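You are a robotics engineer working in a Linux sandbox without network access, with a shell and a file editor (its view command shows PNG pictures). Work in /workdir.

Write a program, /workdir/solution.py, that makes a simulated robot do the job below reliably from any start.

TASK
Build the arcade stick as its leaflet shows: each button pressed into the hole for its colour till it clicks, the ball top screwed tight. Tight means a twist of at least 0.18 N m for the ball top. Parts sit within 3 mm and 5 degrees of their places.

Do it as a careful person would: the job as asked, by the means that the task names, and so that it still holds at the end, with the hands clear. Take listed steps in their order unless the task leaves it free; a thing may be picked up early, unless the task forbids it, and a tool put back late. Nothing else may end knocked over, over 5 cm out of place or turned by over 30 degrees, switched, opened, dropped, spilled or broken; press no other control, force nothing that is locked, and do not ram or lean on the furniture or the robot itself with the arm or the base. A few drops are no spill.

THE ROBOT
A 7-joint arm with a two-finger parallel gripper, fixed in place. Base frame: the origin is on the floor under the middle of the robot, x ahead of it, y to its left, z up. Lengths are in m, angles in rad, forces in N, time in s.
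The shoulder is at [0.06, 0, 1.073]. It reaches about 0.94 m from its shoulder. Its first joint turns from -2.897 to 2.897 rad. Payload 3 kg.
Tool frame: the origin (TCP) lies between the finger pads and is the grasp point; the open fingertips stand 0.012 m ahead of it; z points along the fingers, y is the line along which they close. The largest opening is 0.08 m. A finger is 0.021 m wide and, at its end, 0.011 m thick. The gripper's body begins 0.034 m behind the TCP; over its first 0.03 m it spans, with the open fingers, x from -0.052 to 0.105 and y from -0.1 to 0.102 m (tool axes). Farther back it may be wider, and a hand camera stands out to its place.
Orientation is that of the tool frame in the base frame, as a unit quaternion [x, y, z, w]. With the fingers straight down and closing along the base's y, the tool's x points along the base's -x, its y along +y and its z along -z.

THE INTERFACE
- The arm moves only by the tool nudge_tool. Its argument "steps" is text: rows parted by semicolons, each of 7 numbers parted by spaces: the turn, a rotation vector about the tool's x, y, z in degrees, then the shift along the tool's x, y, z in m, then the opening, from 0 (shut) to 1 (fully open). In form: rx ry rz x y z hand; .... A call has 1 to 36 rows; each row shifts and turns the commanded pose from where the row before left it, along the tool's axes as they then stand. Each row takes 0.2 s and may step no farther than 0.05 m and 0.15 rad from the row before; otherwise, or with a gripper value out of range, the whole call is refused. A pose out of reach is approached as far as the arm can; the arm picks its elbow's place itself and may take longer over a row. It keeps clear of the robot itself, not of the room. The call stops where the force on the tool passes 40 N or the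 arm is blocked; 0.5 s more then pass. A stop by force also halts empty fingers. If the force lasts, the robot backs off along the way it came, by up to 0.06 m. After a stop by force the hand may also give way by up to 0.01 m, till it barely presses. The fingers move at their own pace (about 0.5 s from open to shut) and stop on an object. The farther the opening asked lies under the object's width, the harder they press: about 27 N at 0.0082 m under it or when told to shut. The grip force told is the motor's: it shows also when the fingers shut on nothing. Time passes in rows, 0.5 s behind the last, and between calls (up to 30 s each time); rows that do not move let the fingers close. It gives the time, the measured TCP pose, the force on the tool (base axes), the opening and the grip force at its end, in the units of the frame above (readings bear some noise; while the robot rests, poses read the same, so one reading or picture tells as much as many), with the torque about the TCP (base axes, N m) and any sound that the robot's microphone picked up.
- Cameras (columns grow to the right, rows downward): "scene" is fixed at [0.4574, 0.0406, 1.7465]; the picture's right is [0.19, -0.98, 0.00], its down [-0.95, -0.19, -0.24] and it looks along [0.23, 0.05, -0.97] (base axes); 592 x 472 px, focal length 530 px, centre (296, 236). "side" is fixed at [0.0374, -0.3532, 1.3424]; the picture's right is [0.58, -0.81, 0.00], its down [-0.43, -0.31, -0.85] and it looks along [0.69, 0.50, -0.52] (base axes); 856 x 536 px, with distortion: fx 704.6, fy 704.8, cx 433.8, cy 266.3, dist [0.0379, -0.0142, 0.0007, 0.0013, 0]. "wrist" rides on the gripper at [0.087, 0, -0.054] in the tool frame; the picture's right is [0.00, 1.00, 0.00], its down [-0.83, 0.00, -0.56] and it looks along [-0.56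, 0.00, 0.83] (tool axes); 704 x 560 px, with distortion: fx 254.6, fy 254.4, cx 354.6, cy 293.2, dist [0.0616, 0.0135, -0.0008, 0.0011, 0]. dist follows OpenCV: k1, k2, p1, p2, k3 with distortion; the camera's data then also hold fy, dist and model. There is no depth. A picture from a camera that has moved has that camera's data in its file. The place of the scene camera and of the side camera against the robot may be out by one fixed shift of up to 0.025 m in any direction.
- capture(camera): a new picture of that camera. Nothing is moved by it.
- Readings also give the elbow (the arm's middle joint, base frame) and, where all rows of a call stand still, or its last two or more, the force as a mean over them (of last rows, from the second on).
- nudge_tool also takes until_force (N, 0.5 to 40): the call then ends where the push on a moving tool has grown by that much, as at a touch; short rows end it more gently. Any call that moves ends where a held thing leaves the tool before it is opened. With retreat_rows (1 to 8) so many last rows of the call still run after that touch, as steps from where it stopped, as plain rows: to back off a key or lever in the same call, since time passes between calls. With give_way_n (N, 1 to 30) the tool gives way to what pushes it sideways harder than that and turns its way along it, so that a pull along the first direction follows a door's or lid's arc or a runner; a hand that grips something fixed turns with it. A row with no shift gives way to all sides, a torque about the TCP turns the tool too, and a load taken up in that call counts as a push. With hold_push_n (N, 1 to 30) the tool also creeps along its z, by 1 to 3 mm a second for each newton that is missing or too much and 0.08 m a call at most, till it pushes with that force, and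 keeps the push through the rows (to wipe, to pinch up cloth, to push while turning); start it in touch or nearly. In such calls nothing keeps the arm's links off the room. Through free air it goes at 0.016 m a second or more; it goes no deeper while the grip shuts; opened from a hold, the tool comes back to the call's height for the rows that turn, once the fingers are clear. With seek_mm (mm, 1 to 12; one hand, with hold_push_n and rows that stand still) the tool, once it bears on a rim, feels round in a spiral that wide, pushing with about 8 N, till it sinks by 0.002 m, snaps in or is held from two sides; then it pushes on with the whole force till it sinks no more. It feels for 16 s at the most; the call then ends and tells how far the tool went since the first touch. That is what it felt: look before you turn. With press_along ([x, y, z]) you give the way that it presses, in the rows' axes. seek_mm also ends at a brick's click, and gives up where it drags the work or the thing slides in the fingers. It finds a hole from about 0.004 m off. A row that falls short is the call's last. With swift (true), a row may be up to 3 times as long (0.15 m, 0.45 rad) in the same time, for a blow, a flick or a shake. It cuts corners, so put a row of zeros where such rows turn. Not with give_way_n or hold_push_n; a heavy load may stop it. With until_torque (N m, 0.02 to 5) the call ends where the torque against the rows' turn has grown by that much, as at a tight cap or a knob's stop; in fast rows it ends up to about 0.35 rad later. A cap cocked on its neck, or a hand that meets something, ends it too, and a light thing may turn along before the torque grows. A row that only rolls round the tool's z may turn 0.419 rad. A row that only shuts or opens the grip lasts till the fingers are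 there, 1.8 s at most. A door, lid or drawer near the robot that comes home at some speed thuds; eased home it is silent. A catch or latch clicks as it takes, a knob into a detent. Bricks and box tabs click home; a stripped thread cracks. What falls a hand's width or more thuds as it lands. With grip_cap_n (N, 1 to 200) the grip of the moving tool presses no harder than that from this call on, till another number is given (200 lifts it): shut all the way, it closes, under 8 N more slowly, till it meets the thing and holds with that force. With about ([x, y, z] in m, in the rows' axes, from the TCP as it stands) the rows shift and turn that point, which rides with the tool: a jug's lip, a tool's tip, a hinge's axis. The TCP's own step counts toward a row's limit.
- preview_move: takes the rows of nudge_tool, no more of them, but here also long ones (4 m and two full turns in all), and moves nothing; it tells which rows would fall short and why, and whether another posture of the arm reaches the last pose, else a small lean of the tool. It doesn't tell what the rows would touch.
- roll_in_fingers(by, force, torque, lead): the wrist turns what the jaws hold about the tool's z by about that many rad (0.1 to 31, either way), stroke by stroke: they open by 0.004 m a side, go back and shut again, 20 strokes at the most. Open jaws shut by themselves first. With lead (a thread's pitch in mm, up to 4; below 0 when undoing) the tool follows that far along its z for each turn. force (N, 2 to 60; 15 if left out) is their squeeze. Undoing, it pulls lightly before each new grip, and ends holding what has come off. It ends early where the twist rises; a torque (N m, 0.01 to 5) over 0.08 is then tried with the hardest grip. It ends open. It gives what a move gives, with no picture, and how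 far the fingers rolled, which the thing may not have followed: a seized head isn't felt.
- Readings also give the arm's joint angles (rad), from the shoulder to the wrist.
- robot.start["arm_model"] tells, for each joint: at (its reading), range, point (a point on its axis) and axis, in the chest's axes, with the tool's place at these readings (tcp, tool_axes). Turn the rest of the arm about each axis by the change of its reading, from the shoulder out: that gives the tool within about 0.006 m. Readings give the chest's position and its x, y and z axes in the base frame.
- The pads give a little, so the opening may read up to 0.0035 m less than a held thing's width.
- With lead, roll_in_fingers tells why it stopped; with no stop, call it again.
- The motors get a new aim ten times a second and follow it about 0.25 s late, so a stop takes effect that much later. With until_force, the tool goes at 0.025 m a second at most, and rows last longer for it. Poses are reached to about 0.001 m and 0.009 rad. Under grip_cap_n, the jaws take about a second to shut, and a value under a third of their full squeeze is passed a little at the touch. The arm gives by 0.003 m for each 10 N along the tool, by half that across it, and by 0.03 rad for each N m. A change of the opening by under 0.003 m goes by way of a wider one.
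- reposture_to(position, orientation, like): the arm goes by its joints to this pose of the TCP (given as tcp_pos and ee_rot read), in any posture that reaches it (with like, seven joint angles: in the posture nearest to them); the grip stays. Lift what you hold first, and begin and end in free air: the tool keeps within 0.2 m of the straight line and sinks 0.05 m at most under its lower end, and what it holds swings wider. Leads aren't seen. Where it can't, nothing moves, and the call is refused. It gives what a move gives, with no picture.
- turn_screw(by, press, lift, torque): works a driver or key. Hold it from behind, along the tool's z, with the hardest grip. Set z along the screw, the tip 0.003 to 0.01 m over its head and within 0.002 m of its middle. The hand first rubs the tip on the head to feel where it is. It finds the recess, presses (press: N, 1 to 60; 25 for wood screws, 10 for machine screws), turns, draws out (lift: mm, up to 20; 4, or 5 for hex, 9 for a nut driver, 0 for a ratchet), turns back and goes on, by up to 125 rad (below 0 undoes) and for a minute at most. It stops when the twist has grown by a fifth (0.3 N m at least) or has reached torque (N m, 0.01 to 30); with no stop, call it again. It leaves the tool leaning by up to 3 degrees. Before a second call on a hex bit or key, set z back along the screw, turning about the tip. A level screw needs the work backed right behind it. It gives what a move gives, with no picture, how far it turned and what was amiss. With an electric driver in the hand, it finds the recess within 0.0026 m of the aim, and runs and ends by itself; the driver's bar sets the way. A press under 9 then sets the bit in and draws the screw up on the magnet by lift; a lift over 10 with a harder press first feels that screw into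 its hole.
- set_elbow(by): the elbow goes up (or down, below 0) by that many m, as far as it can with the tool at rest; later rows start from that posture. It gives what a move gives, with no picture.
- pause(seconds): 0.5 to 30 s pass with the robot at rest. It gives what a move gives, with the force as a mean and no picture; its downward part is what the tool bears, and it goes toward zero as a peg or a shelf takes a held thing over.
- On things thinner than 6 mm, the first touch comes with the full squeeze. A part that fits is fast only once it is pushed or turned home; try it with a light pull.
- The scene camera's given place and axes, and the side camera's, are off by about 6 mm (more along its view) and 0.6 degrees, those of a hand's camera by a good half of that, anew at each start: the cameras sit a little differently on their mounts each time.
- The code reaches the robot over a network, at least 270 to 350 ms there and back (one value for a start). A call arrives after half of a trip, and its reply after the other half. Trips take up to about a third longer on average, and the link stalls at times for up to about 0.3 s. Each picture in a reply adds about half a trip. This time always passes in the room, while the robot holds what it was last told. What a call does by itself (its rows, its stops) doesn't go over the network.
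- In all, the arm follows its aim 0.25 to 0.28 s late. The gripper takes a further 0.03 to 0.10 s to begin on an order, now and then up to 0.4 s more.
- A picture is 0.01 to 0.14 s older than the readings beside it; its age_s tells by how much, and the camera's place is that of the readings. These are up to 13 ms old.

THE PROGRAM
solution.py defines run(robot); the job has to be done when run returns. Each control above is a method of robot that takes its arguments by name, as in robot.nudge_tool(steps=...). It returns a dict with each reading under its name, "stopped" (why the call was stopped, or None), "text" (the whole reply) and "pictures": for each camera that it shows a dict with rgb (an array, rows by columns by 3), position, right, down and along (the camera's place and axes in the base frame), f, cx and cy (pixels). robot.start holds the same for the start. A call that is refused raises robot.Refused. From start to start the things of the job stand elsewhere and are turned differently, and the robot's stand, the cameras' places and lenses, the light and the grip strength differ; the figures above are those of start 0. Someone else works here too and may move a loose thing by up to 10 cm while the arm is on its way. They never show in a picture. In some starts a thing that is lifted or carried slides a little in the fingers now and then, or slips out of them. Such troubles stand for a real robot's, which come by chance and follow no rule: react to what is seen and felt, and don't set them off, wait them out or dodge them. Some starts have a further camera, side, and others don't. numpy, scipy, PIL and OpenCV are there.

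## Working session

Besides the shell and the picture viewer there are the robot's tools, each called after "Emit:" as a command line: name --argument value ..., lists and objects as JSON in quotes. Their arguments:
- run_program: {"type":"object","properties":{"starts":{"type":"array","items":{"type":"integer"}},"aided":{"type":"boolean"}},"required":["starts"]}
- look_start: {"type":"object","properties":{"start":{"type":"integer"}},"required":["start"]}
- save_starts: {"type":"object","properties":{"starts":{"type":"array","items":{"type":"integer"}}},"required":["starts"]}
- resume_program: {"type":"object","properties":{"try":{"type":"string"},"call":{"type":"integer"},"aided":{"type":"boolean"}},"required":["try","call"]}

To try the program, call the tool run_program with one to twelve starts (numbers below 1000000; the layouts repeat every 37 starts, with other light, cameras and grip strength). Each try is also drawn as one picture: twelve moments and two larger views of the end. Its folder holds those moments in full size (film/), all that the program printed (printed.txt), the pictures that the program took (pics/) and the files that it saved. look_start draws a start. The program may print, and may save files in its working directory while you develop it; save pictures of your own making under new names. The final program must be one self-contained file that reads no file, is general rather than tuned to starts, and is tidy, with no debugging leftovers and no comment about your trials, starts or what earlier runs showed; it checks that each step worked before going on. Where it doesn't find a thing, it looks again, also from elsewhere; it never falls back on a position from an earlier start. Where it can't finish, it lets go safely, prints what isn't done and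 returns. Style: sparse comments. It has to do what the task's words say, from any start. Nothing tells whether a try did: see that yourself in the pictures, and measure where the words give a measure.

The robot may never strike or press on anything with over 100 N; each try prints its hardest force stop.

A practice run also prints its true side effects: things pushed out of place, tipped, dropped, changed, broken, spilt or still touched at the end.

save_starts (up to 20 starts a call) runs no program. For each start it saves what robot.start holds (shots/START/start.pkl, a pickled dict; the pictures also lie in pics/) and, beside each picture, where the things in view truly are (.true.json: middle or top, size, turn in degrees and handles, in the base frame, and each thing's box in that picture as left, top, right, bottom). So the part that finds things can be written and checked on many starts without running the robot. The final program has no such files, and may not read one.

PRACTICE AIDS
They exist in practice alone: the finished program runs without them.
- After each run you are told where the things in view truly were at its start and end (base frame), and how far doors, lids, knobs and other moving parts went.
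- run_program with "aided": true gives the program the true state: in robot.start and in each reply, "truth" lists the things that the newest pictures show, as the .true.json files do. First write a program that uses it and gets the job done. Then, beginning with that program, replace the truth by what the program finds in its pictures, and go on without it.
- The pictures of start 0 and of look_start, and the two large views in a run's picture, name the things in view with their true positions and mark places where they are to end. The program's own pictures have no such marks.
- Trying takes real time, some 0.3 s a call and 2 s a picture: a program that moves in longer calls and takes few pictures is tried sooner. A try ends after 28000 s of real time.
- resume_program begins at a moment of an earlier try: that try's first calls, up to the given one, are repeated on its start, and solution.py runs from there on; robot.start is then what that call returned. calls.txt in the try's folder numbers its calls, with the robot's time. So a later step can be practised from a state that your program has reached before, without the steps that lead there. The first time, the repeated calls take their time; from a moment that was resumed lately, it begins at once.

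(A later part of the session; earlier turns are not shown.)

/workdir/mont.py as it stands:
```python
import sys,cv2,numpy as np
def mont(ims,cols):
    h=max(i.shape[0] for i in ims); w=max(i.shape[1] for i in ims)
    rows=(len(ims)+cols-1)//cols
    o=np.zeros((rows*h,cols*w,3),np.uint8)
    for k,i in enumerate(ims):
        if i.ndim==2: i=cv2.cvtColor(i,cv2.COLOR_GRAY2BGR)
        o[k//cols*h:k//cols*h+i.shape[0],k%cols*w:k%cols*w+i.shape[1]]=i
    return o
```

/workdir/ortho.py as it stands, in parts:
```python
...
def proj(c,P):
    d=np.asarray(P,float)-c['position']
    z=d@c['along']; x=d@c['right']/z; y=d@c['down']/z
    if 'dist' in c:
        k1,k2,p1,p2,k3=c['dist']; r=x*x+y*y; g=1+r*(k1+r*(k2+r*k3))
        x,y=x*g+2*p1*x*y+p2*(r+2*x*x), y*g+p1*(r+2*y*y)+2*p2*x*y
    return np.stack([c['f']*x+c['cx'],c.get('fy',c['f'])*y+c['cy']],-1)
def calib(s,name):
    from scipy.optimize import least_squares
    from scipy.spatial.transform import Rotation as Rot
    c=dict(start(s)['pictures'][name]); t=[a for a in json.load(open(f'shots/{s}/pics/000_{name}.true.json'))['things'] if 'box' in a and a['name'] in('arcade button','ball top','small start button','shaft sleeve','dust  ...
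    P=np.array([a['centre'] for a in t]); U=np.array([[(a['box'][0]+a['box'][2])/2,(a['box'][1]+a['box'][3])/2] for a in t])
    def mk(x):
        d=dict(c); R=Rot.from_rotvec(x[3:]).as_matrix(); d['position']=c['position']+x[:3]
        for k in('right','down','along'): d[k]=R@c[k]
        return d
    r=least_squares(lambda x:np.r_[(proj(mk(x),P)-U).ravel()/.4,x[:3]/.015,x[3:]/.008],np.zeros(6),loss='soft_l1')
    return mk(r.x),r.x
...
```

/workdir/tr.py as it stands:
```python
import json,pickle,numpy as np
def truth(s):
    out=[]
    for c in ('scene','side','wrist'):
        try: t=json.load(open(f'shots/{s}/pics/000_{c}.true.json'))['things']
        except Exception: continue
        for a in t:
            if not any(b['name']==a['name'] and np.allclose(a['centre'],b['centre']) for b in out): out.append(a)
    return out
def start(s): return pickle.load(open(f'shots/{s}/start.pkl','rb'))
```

View /workdir/v/a.png

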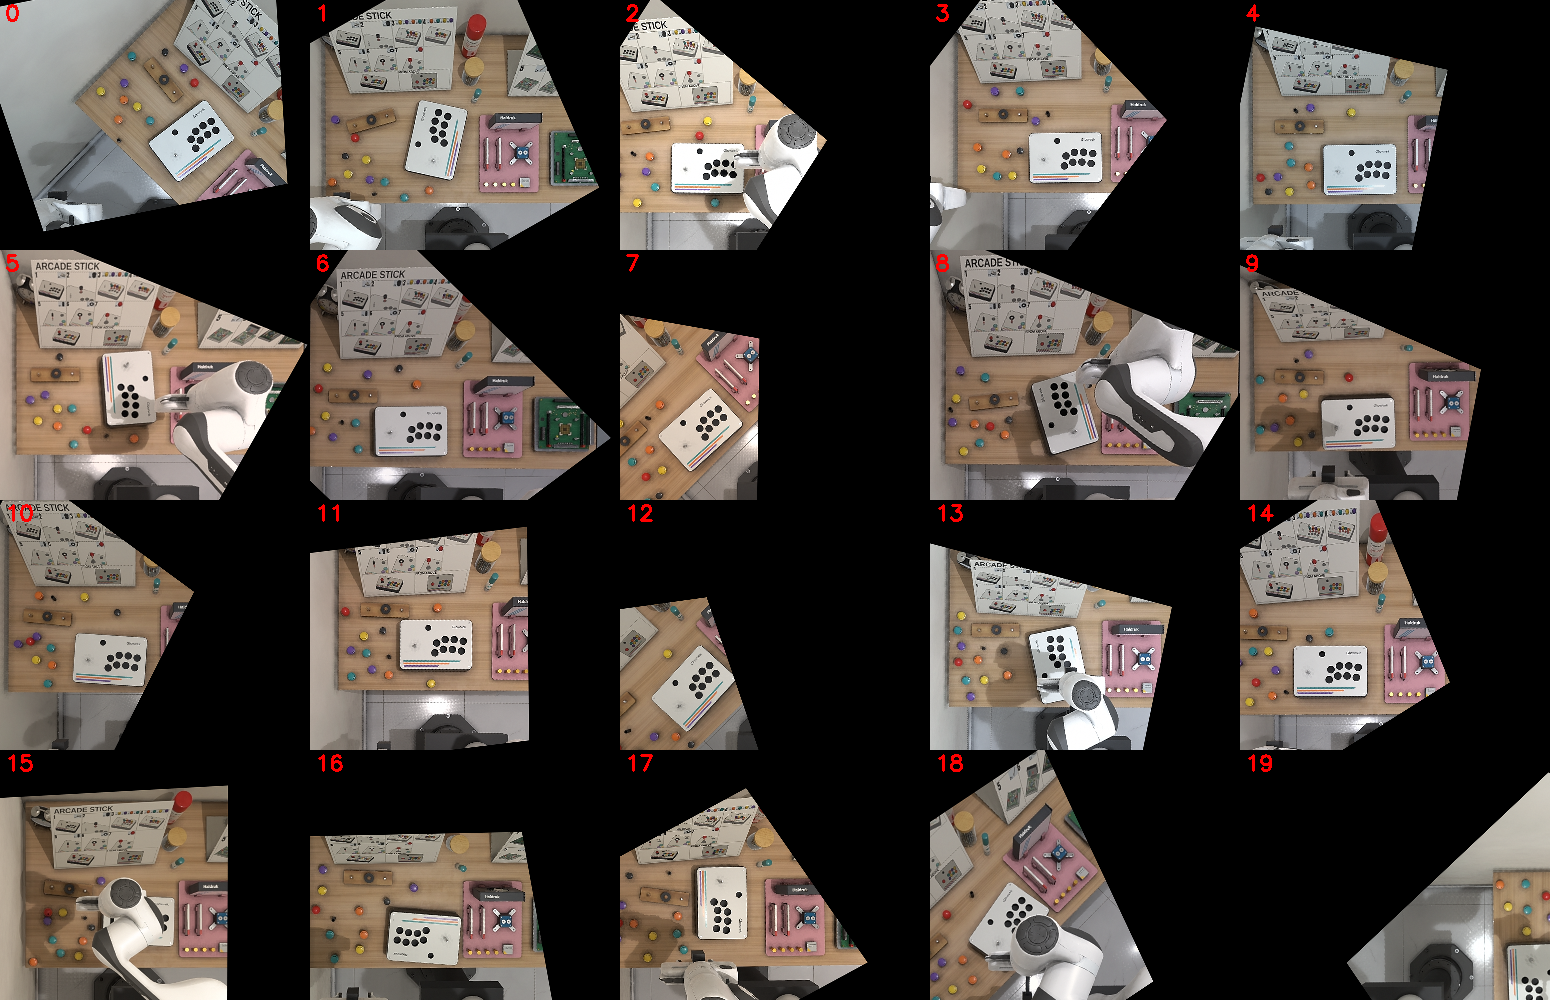

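```bash
cd /workdir; cat > m4.py <<'E'
import pickle,glob,numpy as np
from scipy.spatial.transform import Rotation as Rot
np.set_printoptions(suppress=True,precision=2,linewidth=170)
def fk(am,q):
    R=np.eye(3); t=np.zeros(3); P=[];A=[]
    for p,a,d in zip(np.array(am['point']),np.array(am['axis']),np.array(q)-am['at']):
        pw=R@p+t; aw=R@a; aw/=np.linalg.norm(aw); P.append(pw);A.append(aw)
        Q=Rot.from_rotvec(aw*d).as_matrix(); R=Q@R; t=Q@(t-pw)+pw
    return np.array(P),np.array(A),R@am['tcp']+t,R@np.array(am['tool_axes']).T
def swivel(P):
    w=P[4]-P[0]; w/=np.linalg.norm(w); e=P[3]-P[0]; e-=w*(e@w); up=np.array([0,0,1.])-w*w[2]; up/=np.linalg.norm(up)
    return np.degrees(np.arctan2(e@np.cross(up,w),e@up))
for s in (37,42,56):
    log,am,T=pickle.load(open(f'runs/012_start{s}/log.pkl','rb'))
    for l in log:
        q=l if len(l)==7 else l[3]
        P,A,p,R=fk(am,q); print(np.array(q),'swivel %.0f'%swivel(P),'SW %.3f'%np.linalg.norm(P[4]-P[0]),'set_elbow' if len(l)==7 else '')
    print()
S=pickle.load(open('runs/012_start47/shots.pkl','rb'))
for c in S: print([(a['centre'],a['yaw']) for a in c['truth'] if 'case' in a['name']])
E
python m4.py; cat > m5.py <<'E'
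import pickle,glob,numpy as np,cv2
from ortho import *
import matplotlib; matplotlib.use('Agg'); import matplotlib.pyplot as plt
fig,ax=plt.subplots(3,4,figsize=(20,14))
for k,f in enumerate(sorted(glob.glob('runs/012_*/shots.pkl'))):
    S=pickle.load(open(f,'rb')); px=np.concatenate([S[i]['rgb'][:350:2,::2].reshape(-1,3) for i in (3,9)]).astype(float)
    px=px[px.max(1)>45]; l=np.log(px+8)
    a=ax.flat[k]; a.scatter(l[:,0]-l[:,1],l[:,2]-l[:,1],c=px/255,s=1); a.set_xlim(-1.5,2); a.set_ylim(-2,1.2); a.set_title(f); a.grid()
plt.tight_layout(); plt.savefig('v/a.png',dpi=80)
E
python m5.py
```

```text
[ 0.46 -0.58 -0.12  2.37 -0.06  1.34  0.22] swivel -5 SW 0.420 
[ 0.39 -0.51 -0.22  2.23 -0.11  1.41  0.11] swivel -9 SW 0.459 
[ 0.6  -0.5  -0.05  2.23 -0.02  1.41  0.03] swivel -2 SW 0.459 
[ 0.19 -0.55 -0.41  2.24 -0.21  1.42  0.2 ] swivel -18 SW 0.459 
[ 0.29 -0.1  -0.48  2.23 -0.06  1.    0.04] swivel -3 SW 0.460 
[ 0.27  0.15 -0.47  2.23  0.1   0.78 -0.07] swivel 4 SW 0.462 
[ 0.2   0.56 -0.45  1.71  0.19  1.54 -0.15] swivel 13 SW 0.587 
[ 0.11  0.17 -0.24  2.35  0.06  0.62 -1.55] swivel 2 SW 0.426 
[-0.06  0.09 -0.13  2.46  0.03  0.59 -3.07] swivel 1 SW 0.394 
[-0.04  0.3  -0.17  2.01  0.08  1.36 -3.12] swivel 3 SW 0.518 
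[ 0.01 -0.09 -0.2   2.23 -0.02  0.99 -1.47] swivel -1 SW 0.460 
[ 0.13  0.23 -0.13  1.96  0.04  0.96 -0.02] swivel 2 SW 0.531 
[ 0.13  0.23 -0.13  1.96  0.04  0.96 -0.02] swivel 2 SW 0.531 set_elbow
[ 0.27 -0.2   0.01  2.5   0.01  0.84 -0.01] swivel 0 SW 0.384 

[ 0.47 -0.58  0.08  2.37  0.04  1.34  0.24] swivel 4 SW 0.420 
[ 0.61 -0.5   0.12  2.24  0.06  1.42 -0.05] swivel 5 SW 0.459 
[ 0.82 -0.54  0.3   2.24  0.15  1.42 -0.15] swivel 13 SW 0.457 
[ 0.41 -0.5  -0.07  2.24 -0.03  1.41  0.03] swivel -3 SW 0.457 
[ 0.41 -0.03 -0.07  2.16 -0.    1.01  0.  ] swivel -0 SW 0.480 
[ 0.4   0.19 -0.06  2.16  0.02  0.79 -0.01] swivel 1 SW 0.480 
[ 0.4   0.57 -0.08  1.61  0.04  1.57 -0.03] swivel 3 SW 0.606 
[ 0.23  0.22  0.16  2.28 -0.07  0.64 -1.47] swivel -2 SW 0.446 
[ 0.03  0.15  0.31  2.39 -0.08  0.61 -2.98] swivel -3 SW 0.416 
[ 0.04  0.37  0.31  1.93 -0.06  1.39 -3.  ] swivel -6 SW 0.538 
[ 0.08 -0.03  0.25  2.16  0.01  1.01 -1.49] swivel 0 SW 0.479 
[ 0.34  0.24  0.36  1.96 -0.1   0.95  0.07] swivel -5 SW 0.529 
[ 0.34  0.24  0.36  1.96 -0.1   0.95  0.06] swivel -5 SW 0.529 set_elbow
[ 0.46 -0.23  0.48  2.49  0.14  0.86 -0.1 ] swivel 6 SW 0.386 

[ 0.02 -0.71 -0.59  2.35 -0.38  1.42 -0.02] swivel -31 SW 0.426 
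[-0.17 -0.65 -0.6   2.22 -0.35  1.48  0.34] swivel -30 SW 0.462 
[ 0.06 -0.57 -0.46  2.23 -0.25  1.44  0.24] swivel -20 SW 0.461 
[-0.39 -0.76 -0.74  2.22 -0.48  1.53  0.46] swivel -41 SW 0.464 
[ 0.05 -0.27 -1.29  2.2  -0.29  1.04  0.22] swivel -16 SW 0.469 
[ 0.73 -0.38 -2.    2.18 -0.47  0.85  0.33] swivel -20 SW 0.473 
[ 1.12 -0.78 -2.23  1.64 -0.46  1.65  0.34] swivel -34 SW 0.601 
[ 0.6  -0.73 -1.81  2.25 -0.94  0.94 -0.88] swivel -41 SW 0.455 
[ 0.39 -0.96 -1.66  2.33 -1.14  1.1  -2.3 ] swivel -55 SW 0.431 
[ 0.69 -0.99 -1.76  1.92 -0.73  1.64 -2.48] swivel -56 SW 0.541 
[ 0.21 -0.48 -1.4   2.17 -0.53  1.12 -1.09] swivel -29 SW 0.475 
[ 1.12 -0.43 -2.08  1.94 -0.44  1.03  0.29] swivel -22 SW 0.535 
[ 1.52 -0.27 -2.55  1.96 -0.18  0.97  0.12] swivel -9 SW 0.531 set_elbow
[ 1.51  0.28 -2.31  2.48  0.27  0.87 -0.19] swivel 13 SW 0.388 

[([0.48, 0.249, 0.786], -94.0)]
[([0.48, 0.249, 0.786], -94.0)]
[([0.48, 0.249, 0.786], -94.0)]
[([0.48, 0.249, 0.786], -94.0)]
[([0.48, 0.249, 0.786], -94.0)]
[([0.48, 0.249, 0.786], -94.0)]
[([0.505, 0.311, 0.786], -94.0)]
[([0.505, 0.311, 0.786], -94.0)]
[([0.505, 0.311, 0.786], -94.0)]
[([0.505, 0.311, 0.786], -94.0)]
[([0.505, 0.311, 0.786], -94.0)]Traceback (most recent call last):
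  File "/workdir/m5.py", line 3, in <module>
    import matplotlib; matplotlib.use('Agg'); import matplotlib.pyplot as plt
    ^^^^^^^^^^^^^^^^^
ModuleNotFoundError: No module named 'matplotlib'
```

```bash
cd /workdir; cat > m6.py <<'E'
exec(open('m4.py').read().split('for s in')[0])
for s in (37,56,63,65):
    log,am,T=pickle.load(open(f'runs/012_start{s}/log.pkl','rb'))
    for l in log:
        if len(l)==7: continue
        q=np.array(l[0]); P,A,p0,R0=fk(am,q); _,_,p1,R1=fk(am,l[3]); rv=Rot.from_matrix(R0.T@R1).as_rotvec()
        for t in np.linspace(0,1,30):
            pt=p0+t*(p1-p0); Rt=R0@Rot.from_rotvec(rv*t).as_matrix()
            for i in range(2):
                P,A,p,R=fk(am,q); J=np.vstack([np.cross(A,p-P).T,A.T]); e=np.r_[pt-p,Rot.from_matrix(Rt@R.T).as_rotvec()]
                q=q+J.T@np.linalg.solve(J@J.T+1e-5*np.eye(6),e)
        print(np.array(l[3]),np.array(l[3])-q)
    print()
E
python m6.py; cat > m5.py <<'E'
import pickle,glob,numpy as np,cv2
from ortho import *
ims=[]
for k,f in enumerate(sorted(glob.glob('runs/012_*/shots.pkl'))):
    S=pickle.load(open(f,'rb')); px=np.concatenate([S[i]['rgb'][:350].reshape(-1,3) for i in (3,9)]).astype(float)
    px=px[px.max(1)>45]; l=np.log(px+8)
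    im=np.full((400,400,3),255,np.uint8)
    for g in range(-2,3): cv2.line(im,(int(160+g*100),0),(int(160+g*100),400),(200,200,200)); cv2.line(im,(0,int(150-g*100)),(400,int(150-g*100)),(200,200,200))
    u=np.clip(160+100*(l[:,0]-l[:,1]),0,399).astype(int); v=np.clip(150-100*(l[:,2]-l[:,1]),0,399).astype(int)
    im[v,u]=px[:,::-1]; cv2.putText(im,f[14:17],(5,20),0,.7,(0,0,0),2); ims.append(im)
cv2.imwrite('v/a.png',mont(ims,4))
E
python m5.py
```

```text
[ 0.46 -0.58 -0.12  2.37 -0.06  1.34  0.22] [-0.01  0.    0.01  0.    0.01 -0.   -0.01]
[ 0.39 -0.51 -0.22  2.23 -0.11  1.41  0.11] [-0.01  0.    0.01  0.    0.   -0.   -0.  ]
[ 0.6  -0.5  -0.05  2.23 -0.02  1.41  0.03] [ 0.01 -0.   -0.01 -0.   -0.    0.    0.  ]
[ 0.19 -0.55 -0.41  2.24 -0.21  1.42  0.2 ] [ 0. -0. -0. -0. -0.  0.  0.]
[ 0.29 -0.1  -0.48  2.23 -0.06  1.    0.04] [-0.02  0.    0.02  0.    0.   -0.   -0.  ]
[ 0.27  0.15 -0.47  2.23  0.1   0.78 -0.07] [-0.01 -0.    0.01  0.   -0.   -0.    0.  ]
[ 0.2   0.56 -0.45  1.71  0.19  1.54 -0.15] [ 0.03  0.01 -0.03 -0.    0.01  0.   -0.01]
[ 0.11  0.17 -0.24  2.35  0.06  0.62 -1.55] [-0.02 -0.    0.02  0.   -0.01 -0.    0.01]
[-0.06  0.09 -0.13  2.46  0.03  0.59 -3.07] [-0.02 -0.    0.02  0.   -0.   -0.    0.  ]
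[-0.04  0.3  -0.17  2.01  0.08  1.36 -3.12] [ 0.04  0.   -0.05 -0.    0.01  0.   -0.01]
[ 0.01 -0.09 -0.2   2.23 -0.02  0.99 -1.47] [-0.01  0.    0.01  0.    0.   -0.   -0.  ]
[ 0.13  0.23 -0.13  1.96  0.04  0.96 -0.02] [-0.01 -0.    0.01  0.   -0.   -0.    0.  ]
[ 0.27 -0.2   0.01  2.5   0.01  0.84 -0.01] [-0.01 -0.    0.01 -0.    0.    0.   -0.  ]

[ 0.02 -0.71 -0.59  2.35 -0.38  1.42 -0.02] [-0.01  0.01  0.01  0.    0.01 -0.   -0.01]
[-0.17 -0.65 -0.6   2.22 -0.35  1.48  0.34] [ 0. -0. -0. -0. -0.  0.  0.]
[ 0.06 -0.57 -0.46  2.23 -0.25  1.44  0.24] [-0.  0.  0.  0.  0. -0. -0.]
[-0.39 -0.76 -0.74  2.22 -0.48  1.53  0.46] [ 0.01 -0.01 -0.01 -0.   -0.01  0.    0.01]
[ 0.05 -0.27 -1.29  2.2  -0.29  1.04  0.22] [-0.01  0.01  0.01  0.    0.01 -0.   -0.01]
[ 0.73 -0.38 -2.    2.18 -0.47  0.85  0.33] [-0.01 -0.01  0.01 -0.   -0.01  0.    0.01]
[ 1.12 -0.78 -2.23  1.64 -0.46  1.65  0.34] [-0.01 -0.01  0.01 -0.   -0.01  0.    0.01]
[ 0.6  -0.73 -1.81  2.25 -0.94  0.94 -0.88] [ 0.    0.01 -0.01  0.    0.01 -0.01 -0.01]
[ 0.39 -0.96 -1.66  2.33 -1.14  1.1  -2.3 ] [-0. -0.  0. -0. -0.  0.  0.]
[ 0.69 -0.99 -1.76  1.92 -0.73  1.64 -2.48] [ 0.    0.01 -0.    0.    0.   -0.   -0.  ]
[ 0.21 -0.48 -1.4   2.17 -0.53  1.12 -1.09] [-0.    0.01  0.    0.    0.01 -0.   -0.  ]
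[ 1.12 -0.43 -2.08  1.94 -0.44  1.03  0.29] [-0.01 -0.    0.01 -0.   -0.01  0.    0.  ]
[ 1.51  0.28 -2.31  2.48  0.27  0.87 -0.19] [-0.13  0.03  0.12 -0.    0.06  0.01 -0.04]

[ 0.24 -0.57 -0.15  2.37 -0.08  1.34  0.1 ] [-0.01  0.    0.01  0.    0.   -0.   -0.  ]
[ 0.08 -0.53 -0.27  2.23 -0.14  1.43  0.13] [-0.01  0.    0.01  0.    0.   -0.   -0.  ]
[ 0.3  -0.51 -0.1   2.25 -0.05  1.4   0.05] [ 0.01 -0.   -0.01 -0.   -0.    0.    0.  ]
[-0.13 -0.56 -0.45  2.24 -0.24  1.43  0.22] [-0.01  0.    0.    0.    0.   -0.   -0.  ]
[-0.05 -0.46 -0.49  2.53 -0.25  1.03  0.21] [ 0.01 -0.   -0.01 -0.   -0.01  0.    0.01]
[ 0.   -0.16 -0.59  2.57 -0.14  0.71  0.1 ] [-0.01  0.    0.01  0.    0.   -0.   -0.  ]
[-0.01  0.28 -0.58  2.14  0.13  1.38 -0.12] [ 0.  0. -0. -0.  0.  0. -0.]
[ 0.02 -0.1  -0.54  2.69 -0.1   0.54 -1.43] [-0.02  0.    0.02  0.    0.   -0.   -0.  ]
[ 0.15 -0.23 -0.77  2.78 -0.3   0.55 -2.82] [ 0.04 -0.01 -0.05 -0.   -0.02  0.    0.02]
[ 0.25  0.05 -0.84  2.38  0.07  1.25 -3.12] [-0. -0.  0.  0. -0. -0.  0.]
[-0.08 -0.44 -0.48  2.54 -0.23  1.02 -1.3 ] [-0.01  0.    0.01  0.    0.   -0.   -0.  ]
[ 0.07  0.24 -0.27  1.95  0.07  0.96 -0.04] [-0.01 -0.    0.01  0.   -0.   -0.    0.  ]
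[ 0.2  -0.21 -0.14  2.5  -0.03  0.84  0.03] [-0.01  0.    0.01  0.    0.   -0.   -0.  ]

[-0.17 -0.58 -0.17  2.37 -0.1   1.34 -0.1 ] [-0.  0.  0.  0.  0. -0. -0.]
[-0.38 -0.52 -0.29  2.23 -0.14  1.42  0.13] [-0.  0.  0.  0.  0. -0. -0.]
[-0.17 -0.51 -0.1   2.24 -0.05  1.41  0.06] [-0.  0.  0.  0.  0. -0. -0.]
[-0.6  -0.58 -0.45  2.24 -0.24  1.44  0.23] [-0.01  0.    0.    0.    0.   -0.   -0.  ]
[-0.6  -0.35 -0.61  2.44 -0.23  1.01  0.19] [-0.01  0.    0.01  0.    0.   -0.   -0.  ]
[-0.55 -0.04 -0.7   2.45 -0.05  0.72  0.04] [ 0. -0. -0. -0. -0.  0.  0.]
[-0.63  0.39 -0.65  2.02  0.19  1.43 -0.17] [ 0.  0. -0. -0.  0.  0. -0.]
[-0.61  0.   -0.56  2.58 -0.01  0.56 -1.5 ] [-0. -0.  0. -0. -0.  0.  0.]
[-0.6  -0.1  -0.65  2.68 -0.12  0.55 -2.96] [ 0. -0. -0. -0. -0.  0.  0.]
[-0.59  0.16 -0.67  2.26  0.13  1.29 -3.17] [ 0.  0. -0. -0.  0.  0. -0.]
[-0.73 -0.34 -0.48  2.45 -0.19  1.   -1.33] [ 0.01 -0.   -0.01 -0.   -0.    0.    0.  ]
[-0.61  0.24 -0.34  1.97  0.1   0.95 -0.07] [ 0.01  0.   -0.01 -0.    0.    0.   -0.  ]
[-0.45 -0.2  -0.22  2.48 -0.05  0.86  0.04] [ 0.01 -0.   -0.01 -0.   -0.    0.    0.  ]
```

View /workdir/v/a.png

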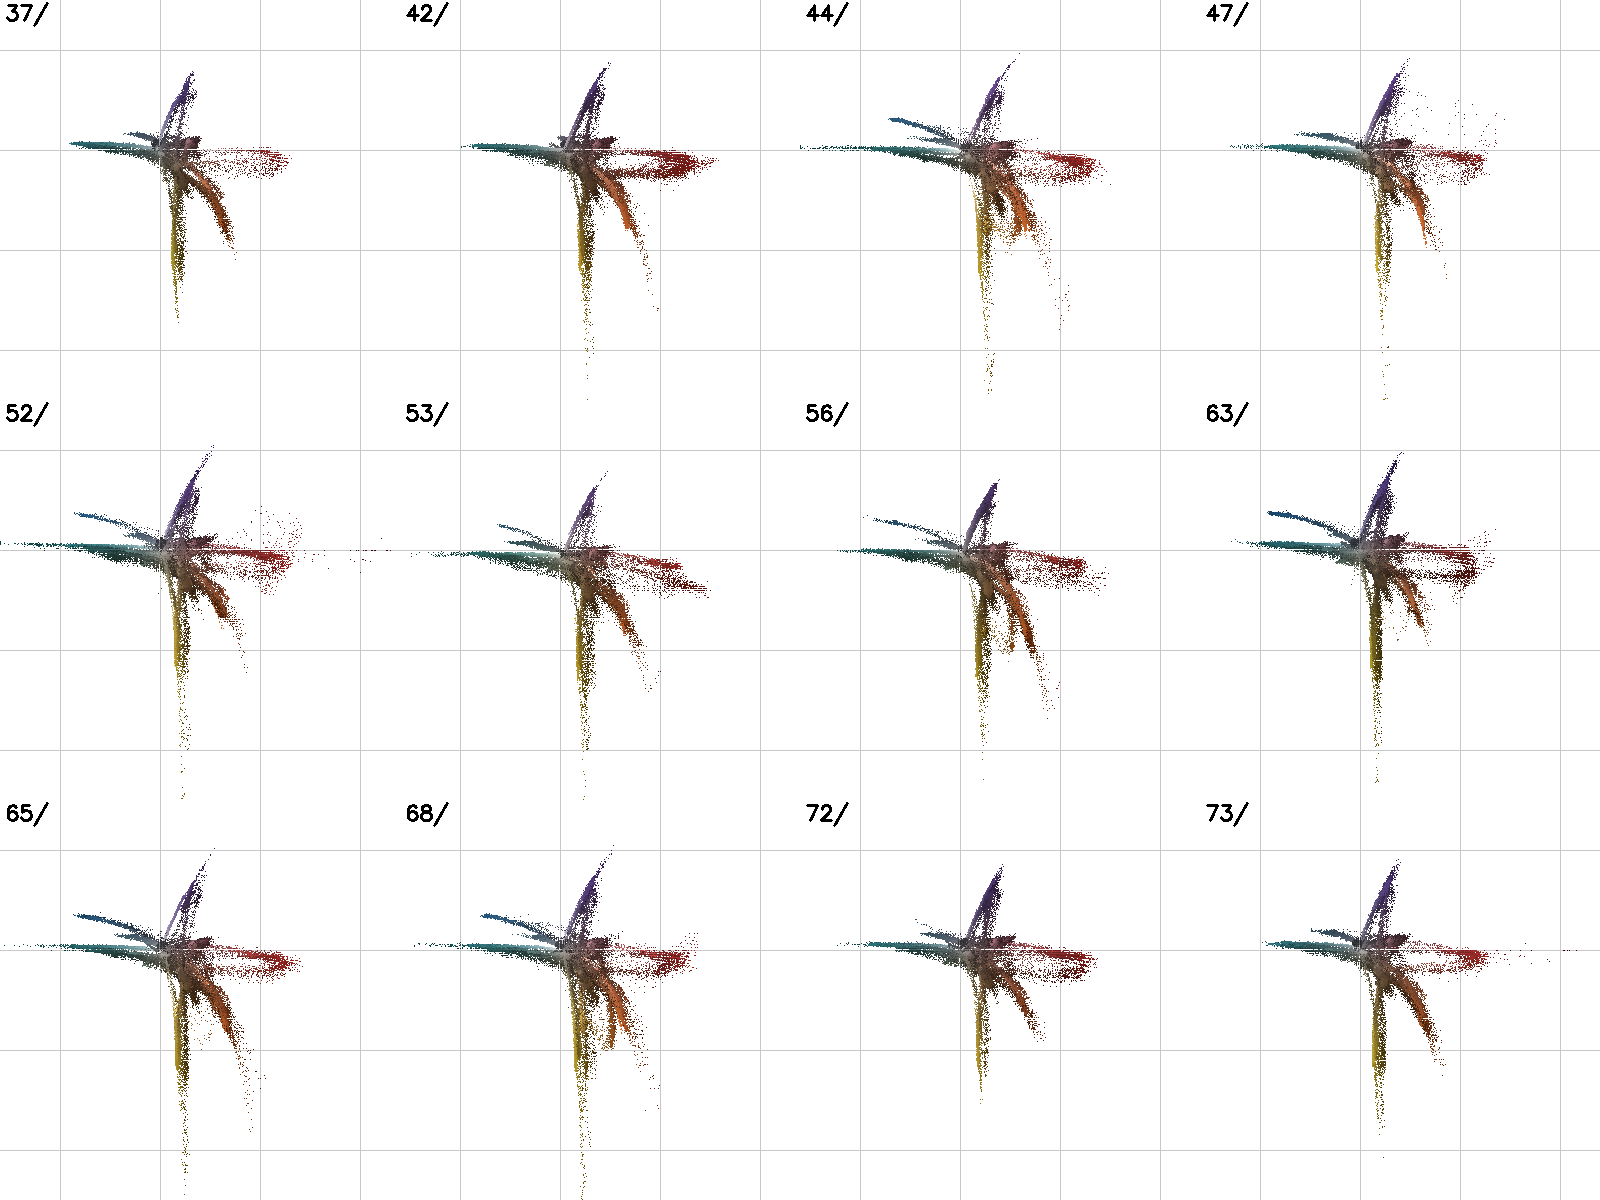

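```bash
cd /workdir
cat > m7.py <<'E'
import pickle,glob,numpy as np,cv2
from ortho import *
np.set_printoptions(suppress=True,precision=2,linewidth=200)
ims=[]
for k,f in enumerate(sorted(glob.glob('runs/012_*/shots.pkl'))):
    S=pickle.load(open(f,'rb')); c=S[9]
    rgb=cv2.GaussianBlur(c['rgb'].astype(np.float32),(0,0),.8); l=np.log(rgb+4); ch=np.dstack([l[...,0]-l[...,1],l[...,2]-l[...,1]])
    c3=S[3]; cs=[a for a in c3['truth'] if 'case' in a['name']][0]; u=proj(c3,np.array(cs['centre'])+[0,0,.008]).astype(int)
    p=c3['rgb'][u[1]-40:u[1]+40,u[0]-40:u[0]+40].reshape(-1,3).astype(float); p=p[p.sum(1)>np.percentile(p.sum(1),50)]; w=np.log(np.median(p,0)+4); w=np.array([w[0]-w[1],w[2]-w[1]])
    ch=ch-w
    m=(ch[...,0]>.1)&(ch[...,0]<.4)&(ch[...,1]<-.12)&(ch[...,1]>-.5)
    print(f[14:17],'white',w,'wood',np.percentile(ch[m],[5,50,95],axis=0).T.ravel())
    o=[]
    for a in c['truth']:
        if 'box' in a and 'case' not in a['name']:
            b=a['box']; u=int((b[0]+b[2])/2);v=int((b[1]+b[3])/2)
            if v<360 and 5<u<700: o.append(a['name'][:2]+str(np.median(ch[v-4:v+5,u-4:u+5].reshape(-1,2),0))+'%d'%np.median(rgb[v-4:v+5,u-4:u+5].max(2)))
    print('   ',' '.join(o))
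    if k%3==0:
        ims+= [c['rgb'][:400,:,::-1],np.clip(np.dstack([128+ch[...,1]*150,128+0*ch[...,0],128+ch[...,0]*200]),0,255).astype(np.uint8)[:400]]
cv2.imwrite('v/a.png',mont(ims,2))
E
python m7.py
```

```text
37/ white [-0.03  0.01] wood [ 0.16  0.2   0.24 -0.29 -0.23 -0.16]
    
42/ white [ 0.05 -0.01] wood [ 0.16  0.21  0.25 -0.3  -0.24 -0.16]
    
44/ white [ 0.04 -0.03] wood [ 0.16  0.2   0.24 -0.29 -0.23 -0.17]
    
47/ white [ 0.02 -0.01] wood [ 0.15  0.2   0.24 -0.29 -0.22 -0.16]
    
52/ white [0. 0.] wood [ 0.15  0.2   0.24 -0.29 -0.22 -0.15]
    
53/ white [ 0.02 -0.07] wood [ 0.15  0.2   0.25 -0.31 -0.24 -0.17]
    
56/ white [ 0.02 -0.05] wood [ 0.16  0.21  0.25 -0.32 -0.24 -0.18]
    
63/ white [-0.04  0.02] wood [ 0.15  0.19  0.25 -0.3  -0.22 -0.15]
    
65/ white [ 0.02 -0.01] wood [ 0.15  0.2   0.25 -0.31 -0.23 -0.16]
    
68/ white [0. 0.] wood [ 0.15  0.19  0.25 -0.29 -0.22 -0.15]
    
72/ white [0.03 0.01] wood [ 0.15  0.2   0.24 -0.29 -0.23 -0.17]
    
73/ white [-0.02  0.02] wood [ 0.15  0.2   0.24 -0.29 -0.23 -0.17]
    
```

View /workdir/v/a.png

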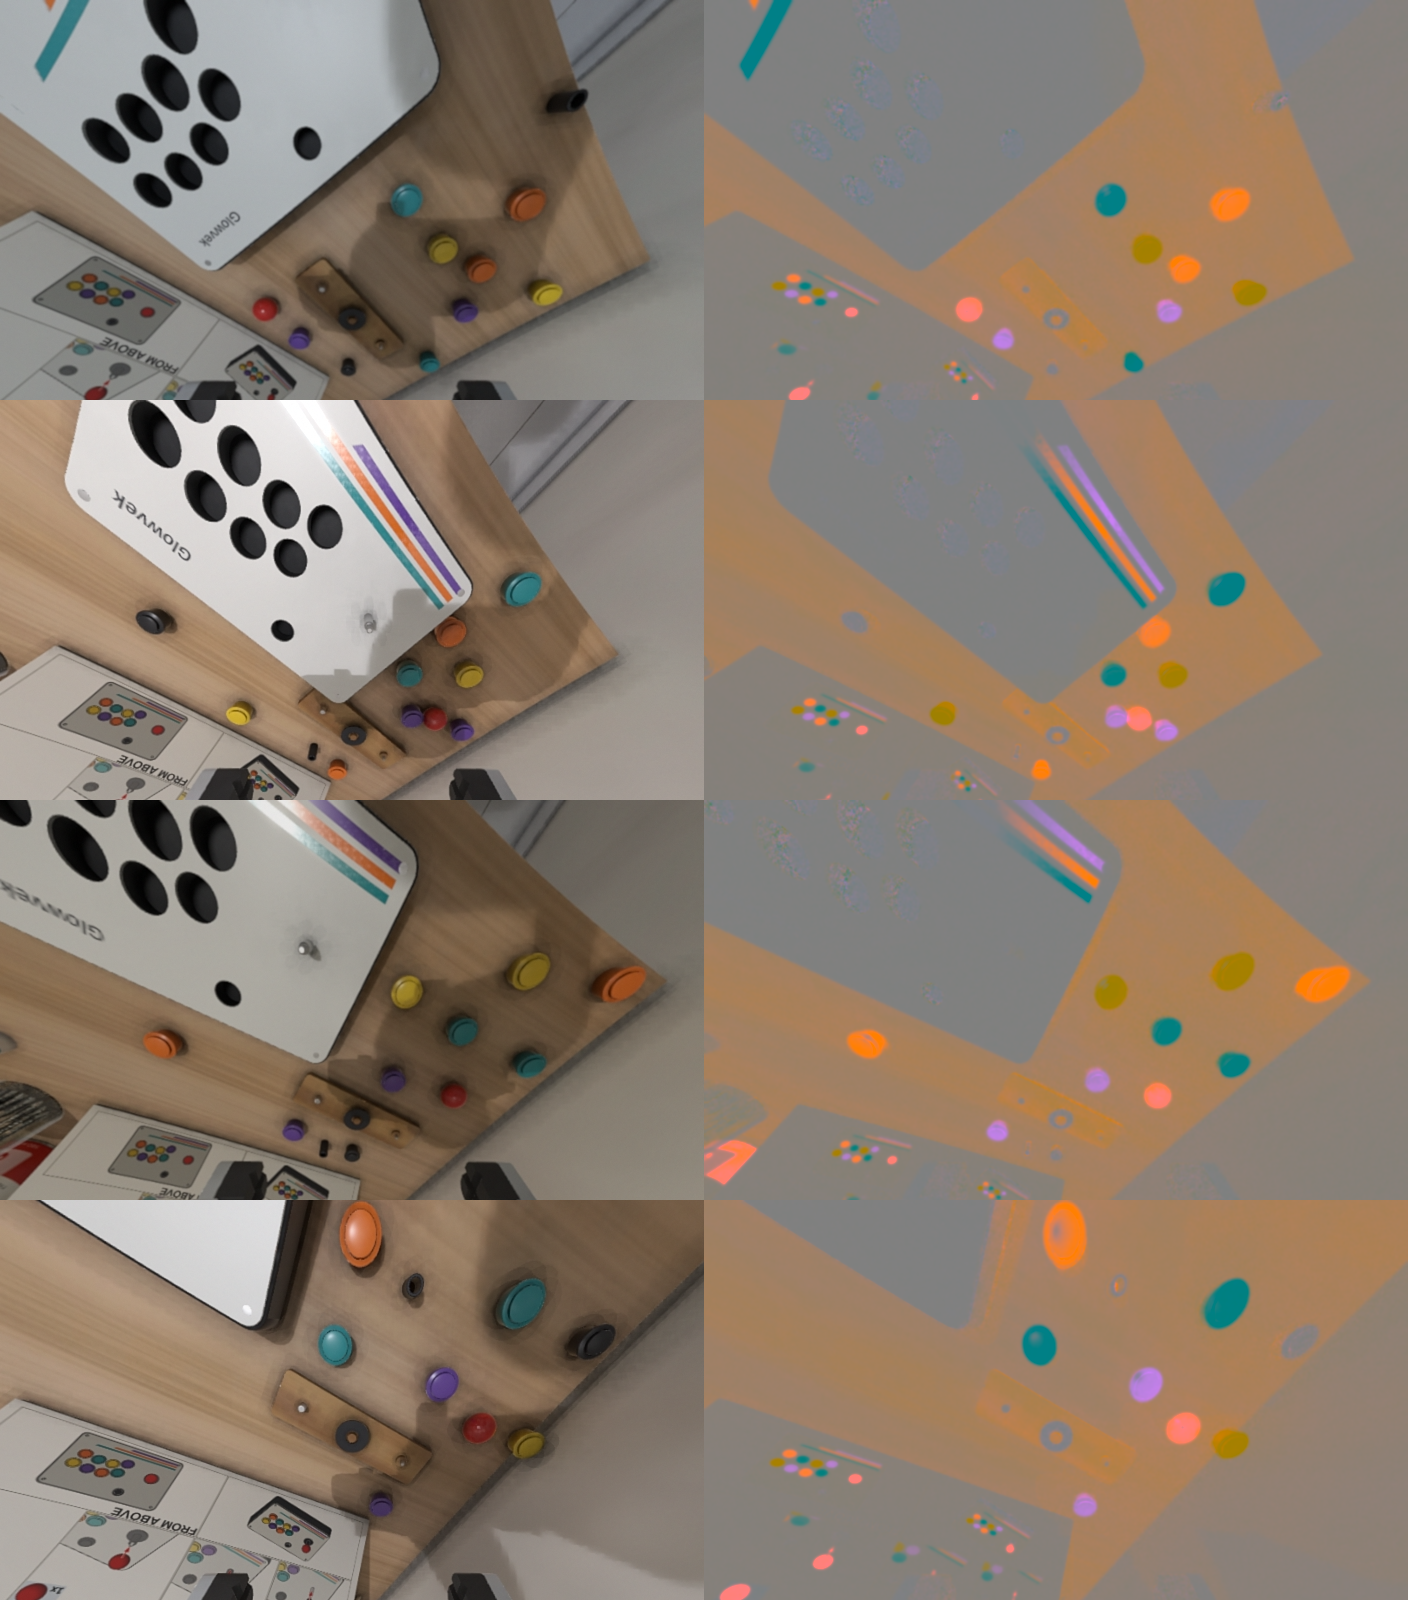

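```bash
cd /workdir; cat > m8.py <<'E'
from ortho import *
from scipy.spatial.transform import Rotation as Rot
ims=[]
for s in range(40):
    S=start(s); R=Rot.from_quat(S['ee_rot']).as_matrix(); p=np.array(S['tcp_pos'])
    if 'side' not in S['pictures']: continue
    c,_=calib(s,'side'); u=proj(c,p+R@[0,0,-.09])
    if not(110<u[0]<c['rgb'].shape[1]-110 and 110<u[1]<c['rgb'].shape[0]-110): continue
    k=3.0; o=(u-[85,85]).astype(int); im=cv2.resize(c['rgb'][o[1]:o[1]+170,o[0]:o[0]+170,::-1],None,fx=k,fy=k,interpolation=cv2.INTER_CUBIC)
    def box(x,y,z,col):
        P=np.array([[a,b,d] for a in x for b in y for d in z]); U=((proj(c,p+P@R.T)-o+.5)*k).astype(int)
        for i in range(8):
            for j in (1,2,4):
                if not i&j: cv2.line(im,tuple(map(int,U[i])),tuple(map(int,U[i|j])),col,1)
    box((-.032,.032),(-.102,.102),(-.034,-.1),(0,0,255)); box((.032,.105),(-.045,.045),(-.05,-.09),(0,255,0)); box((-.052,-.032),(-.045,.045),(-.047,-.1),(255,0,0))
    cv2.putText(im,str(s),(5,20),0,.7,(0,0,255),2); ims.append(im)
print(len(ims)); cv2.imwrite('v/a.png',mont(ims[:9],3))
E
python m8.py
```

```text
18
```

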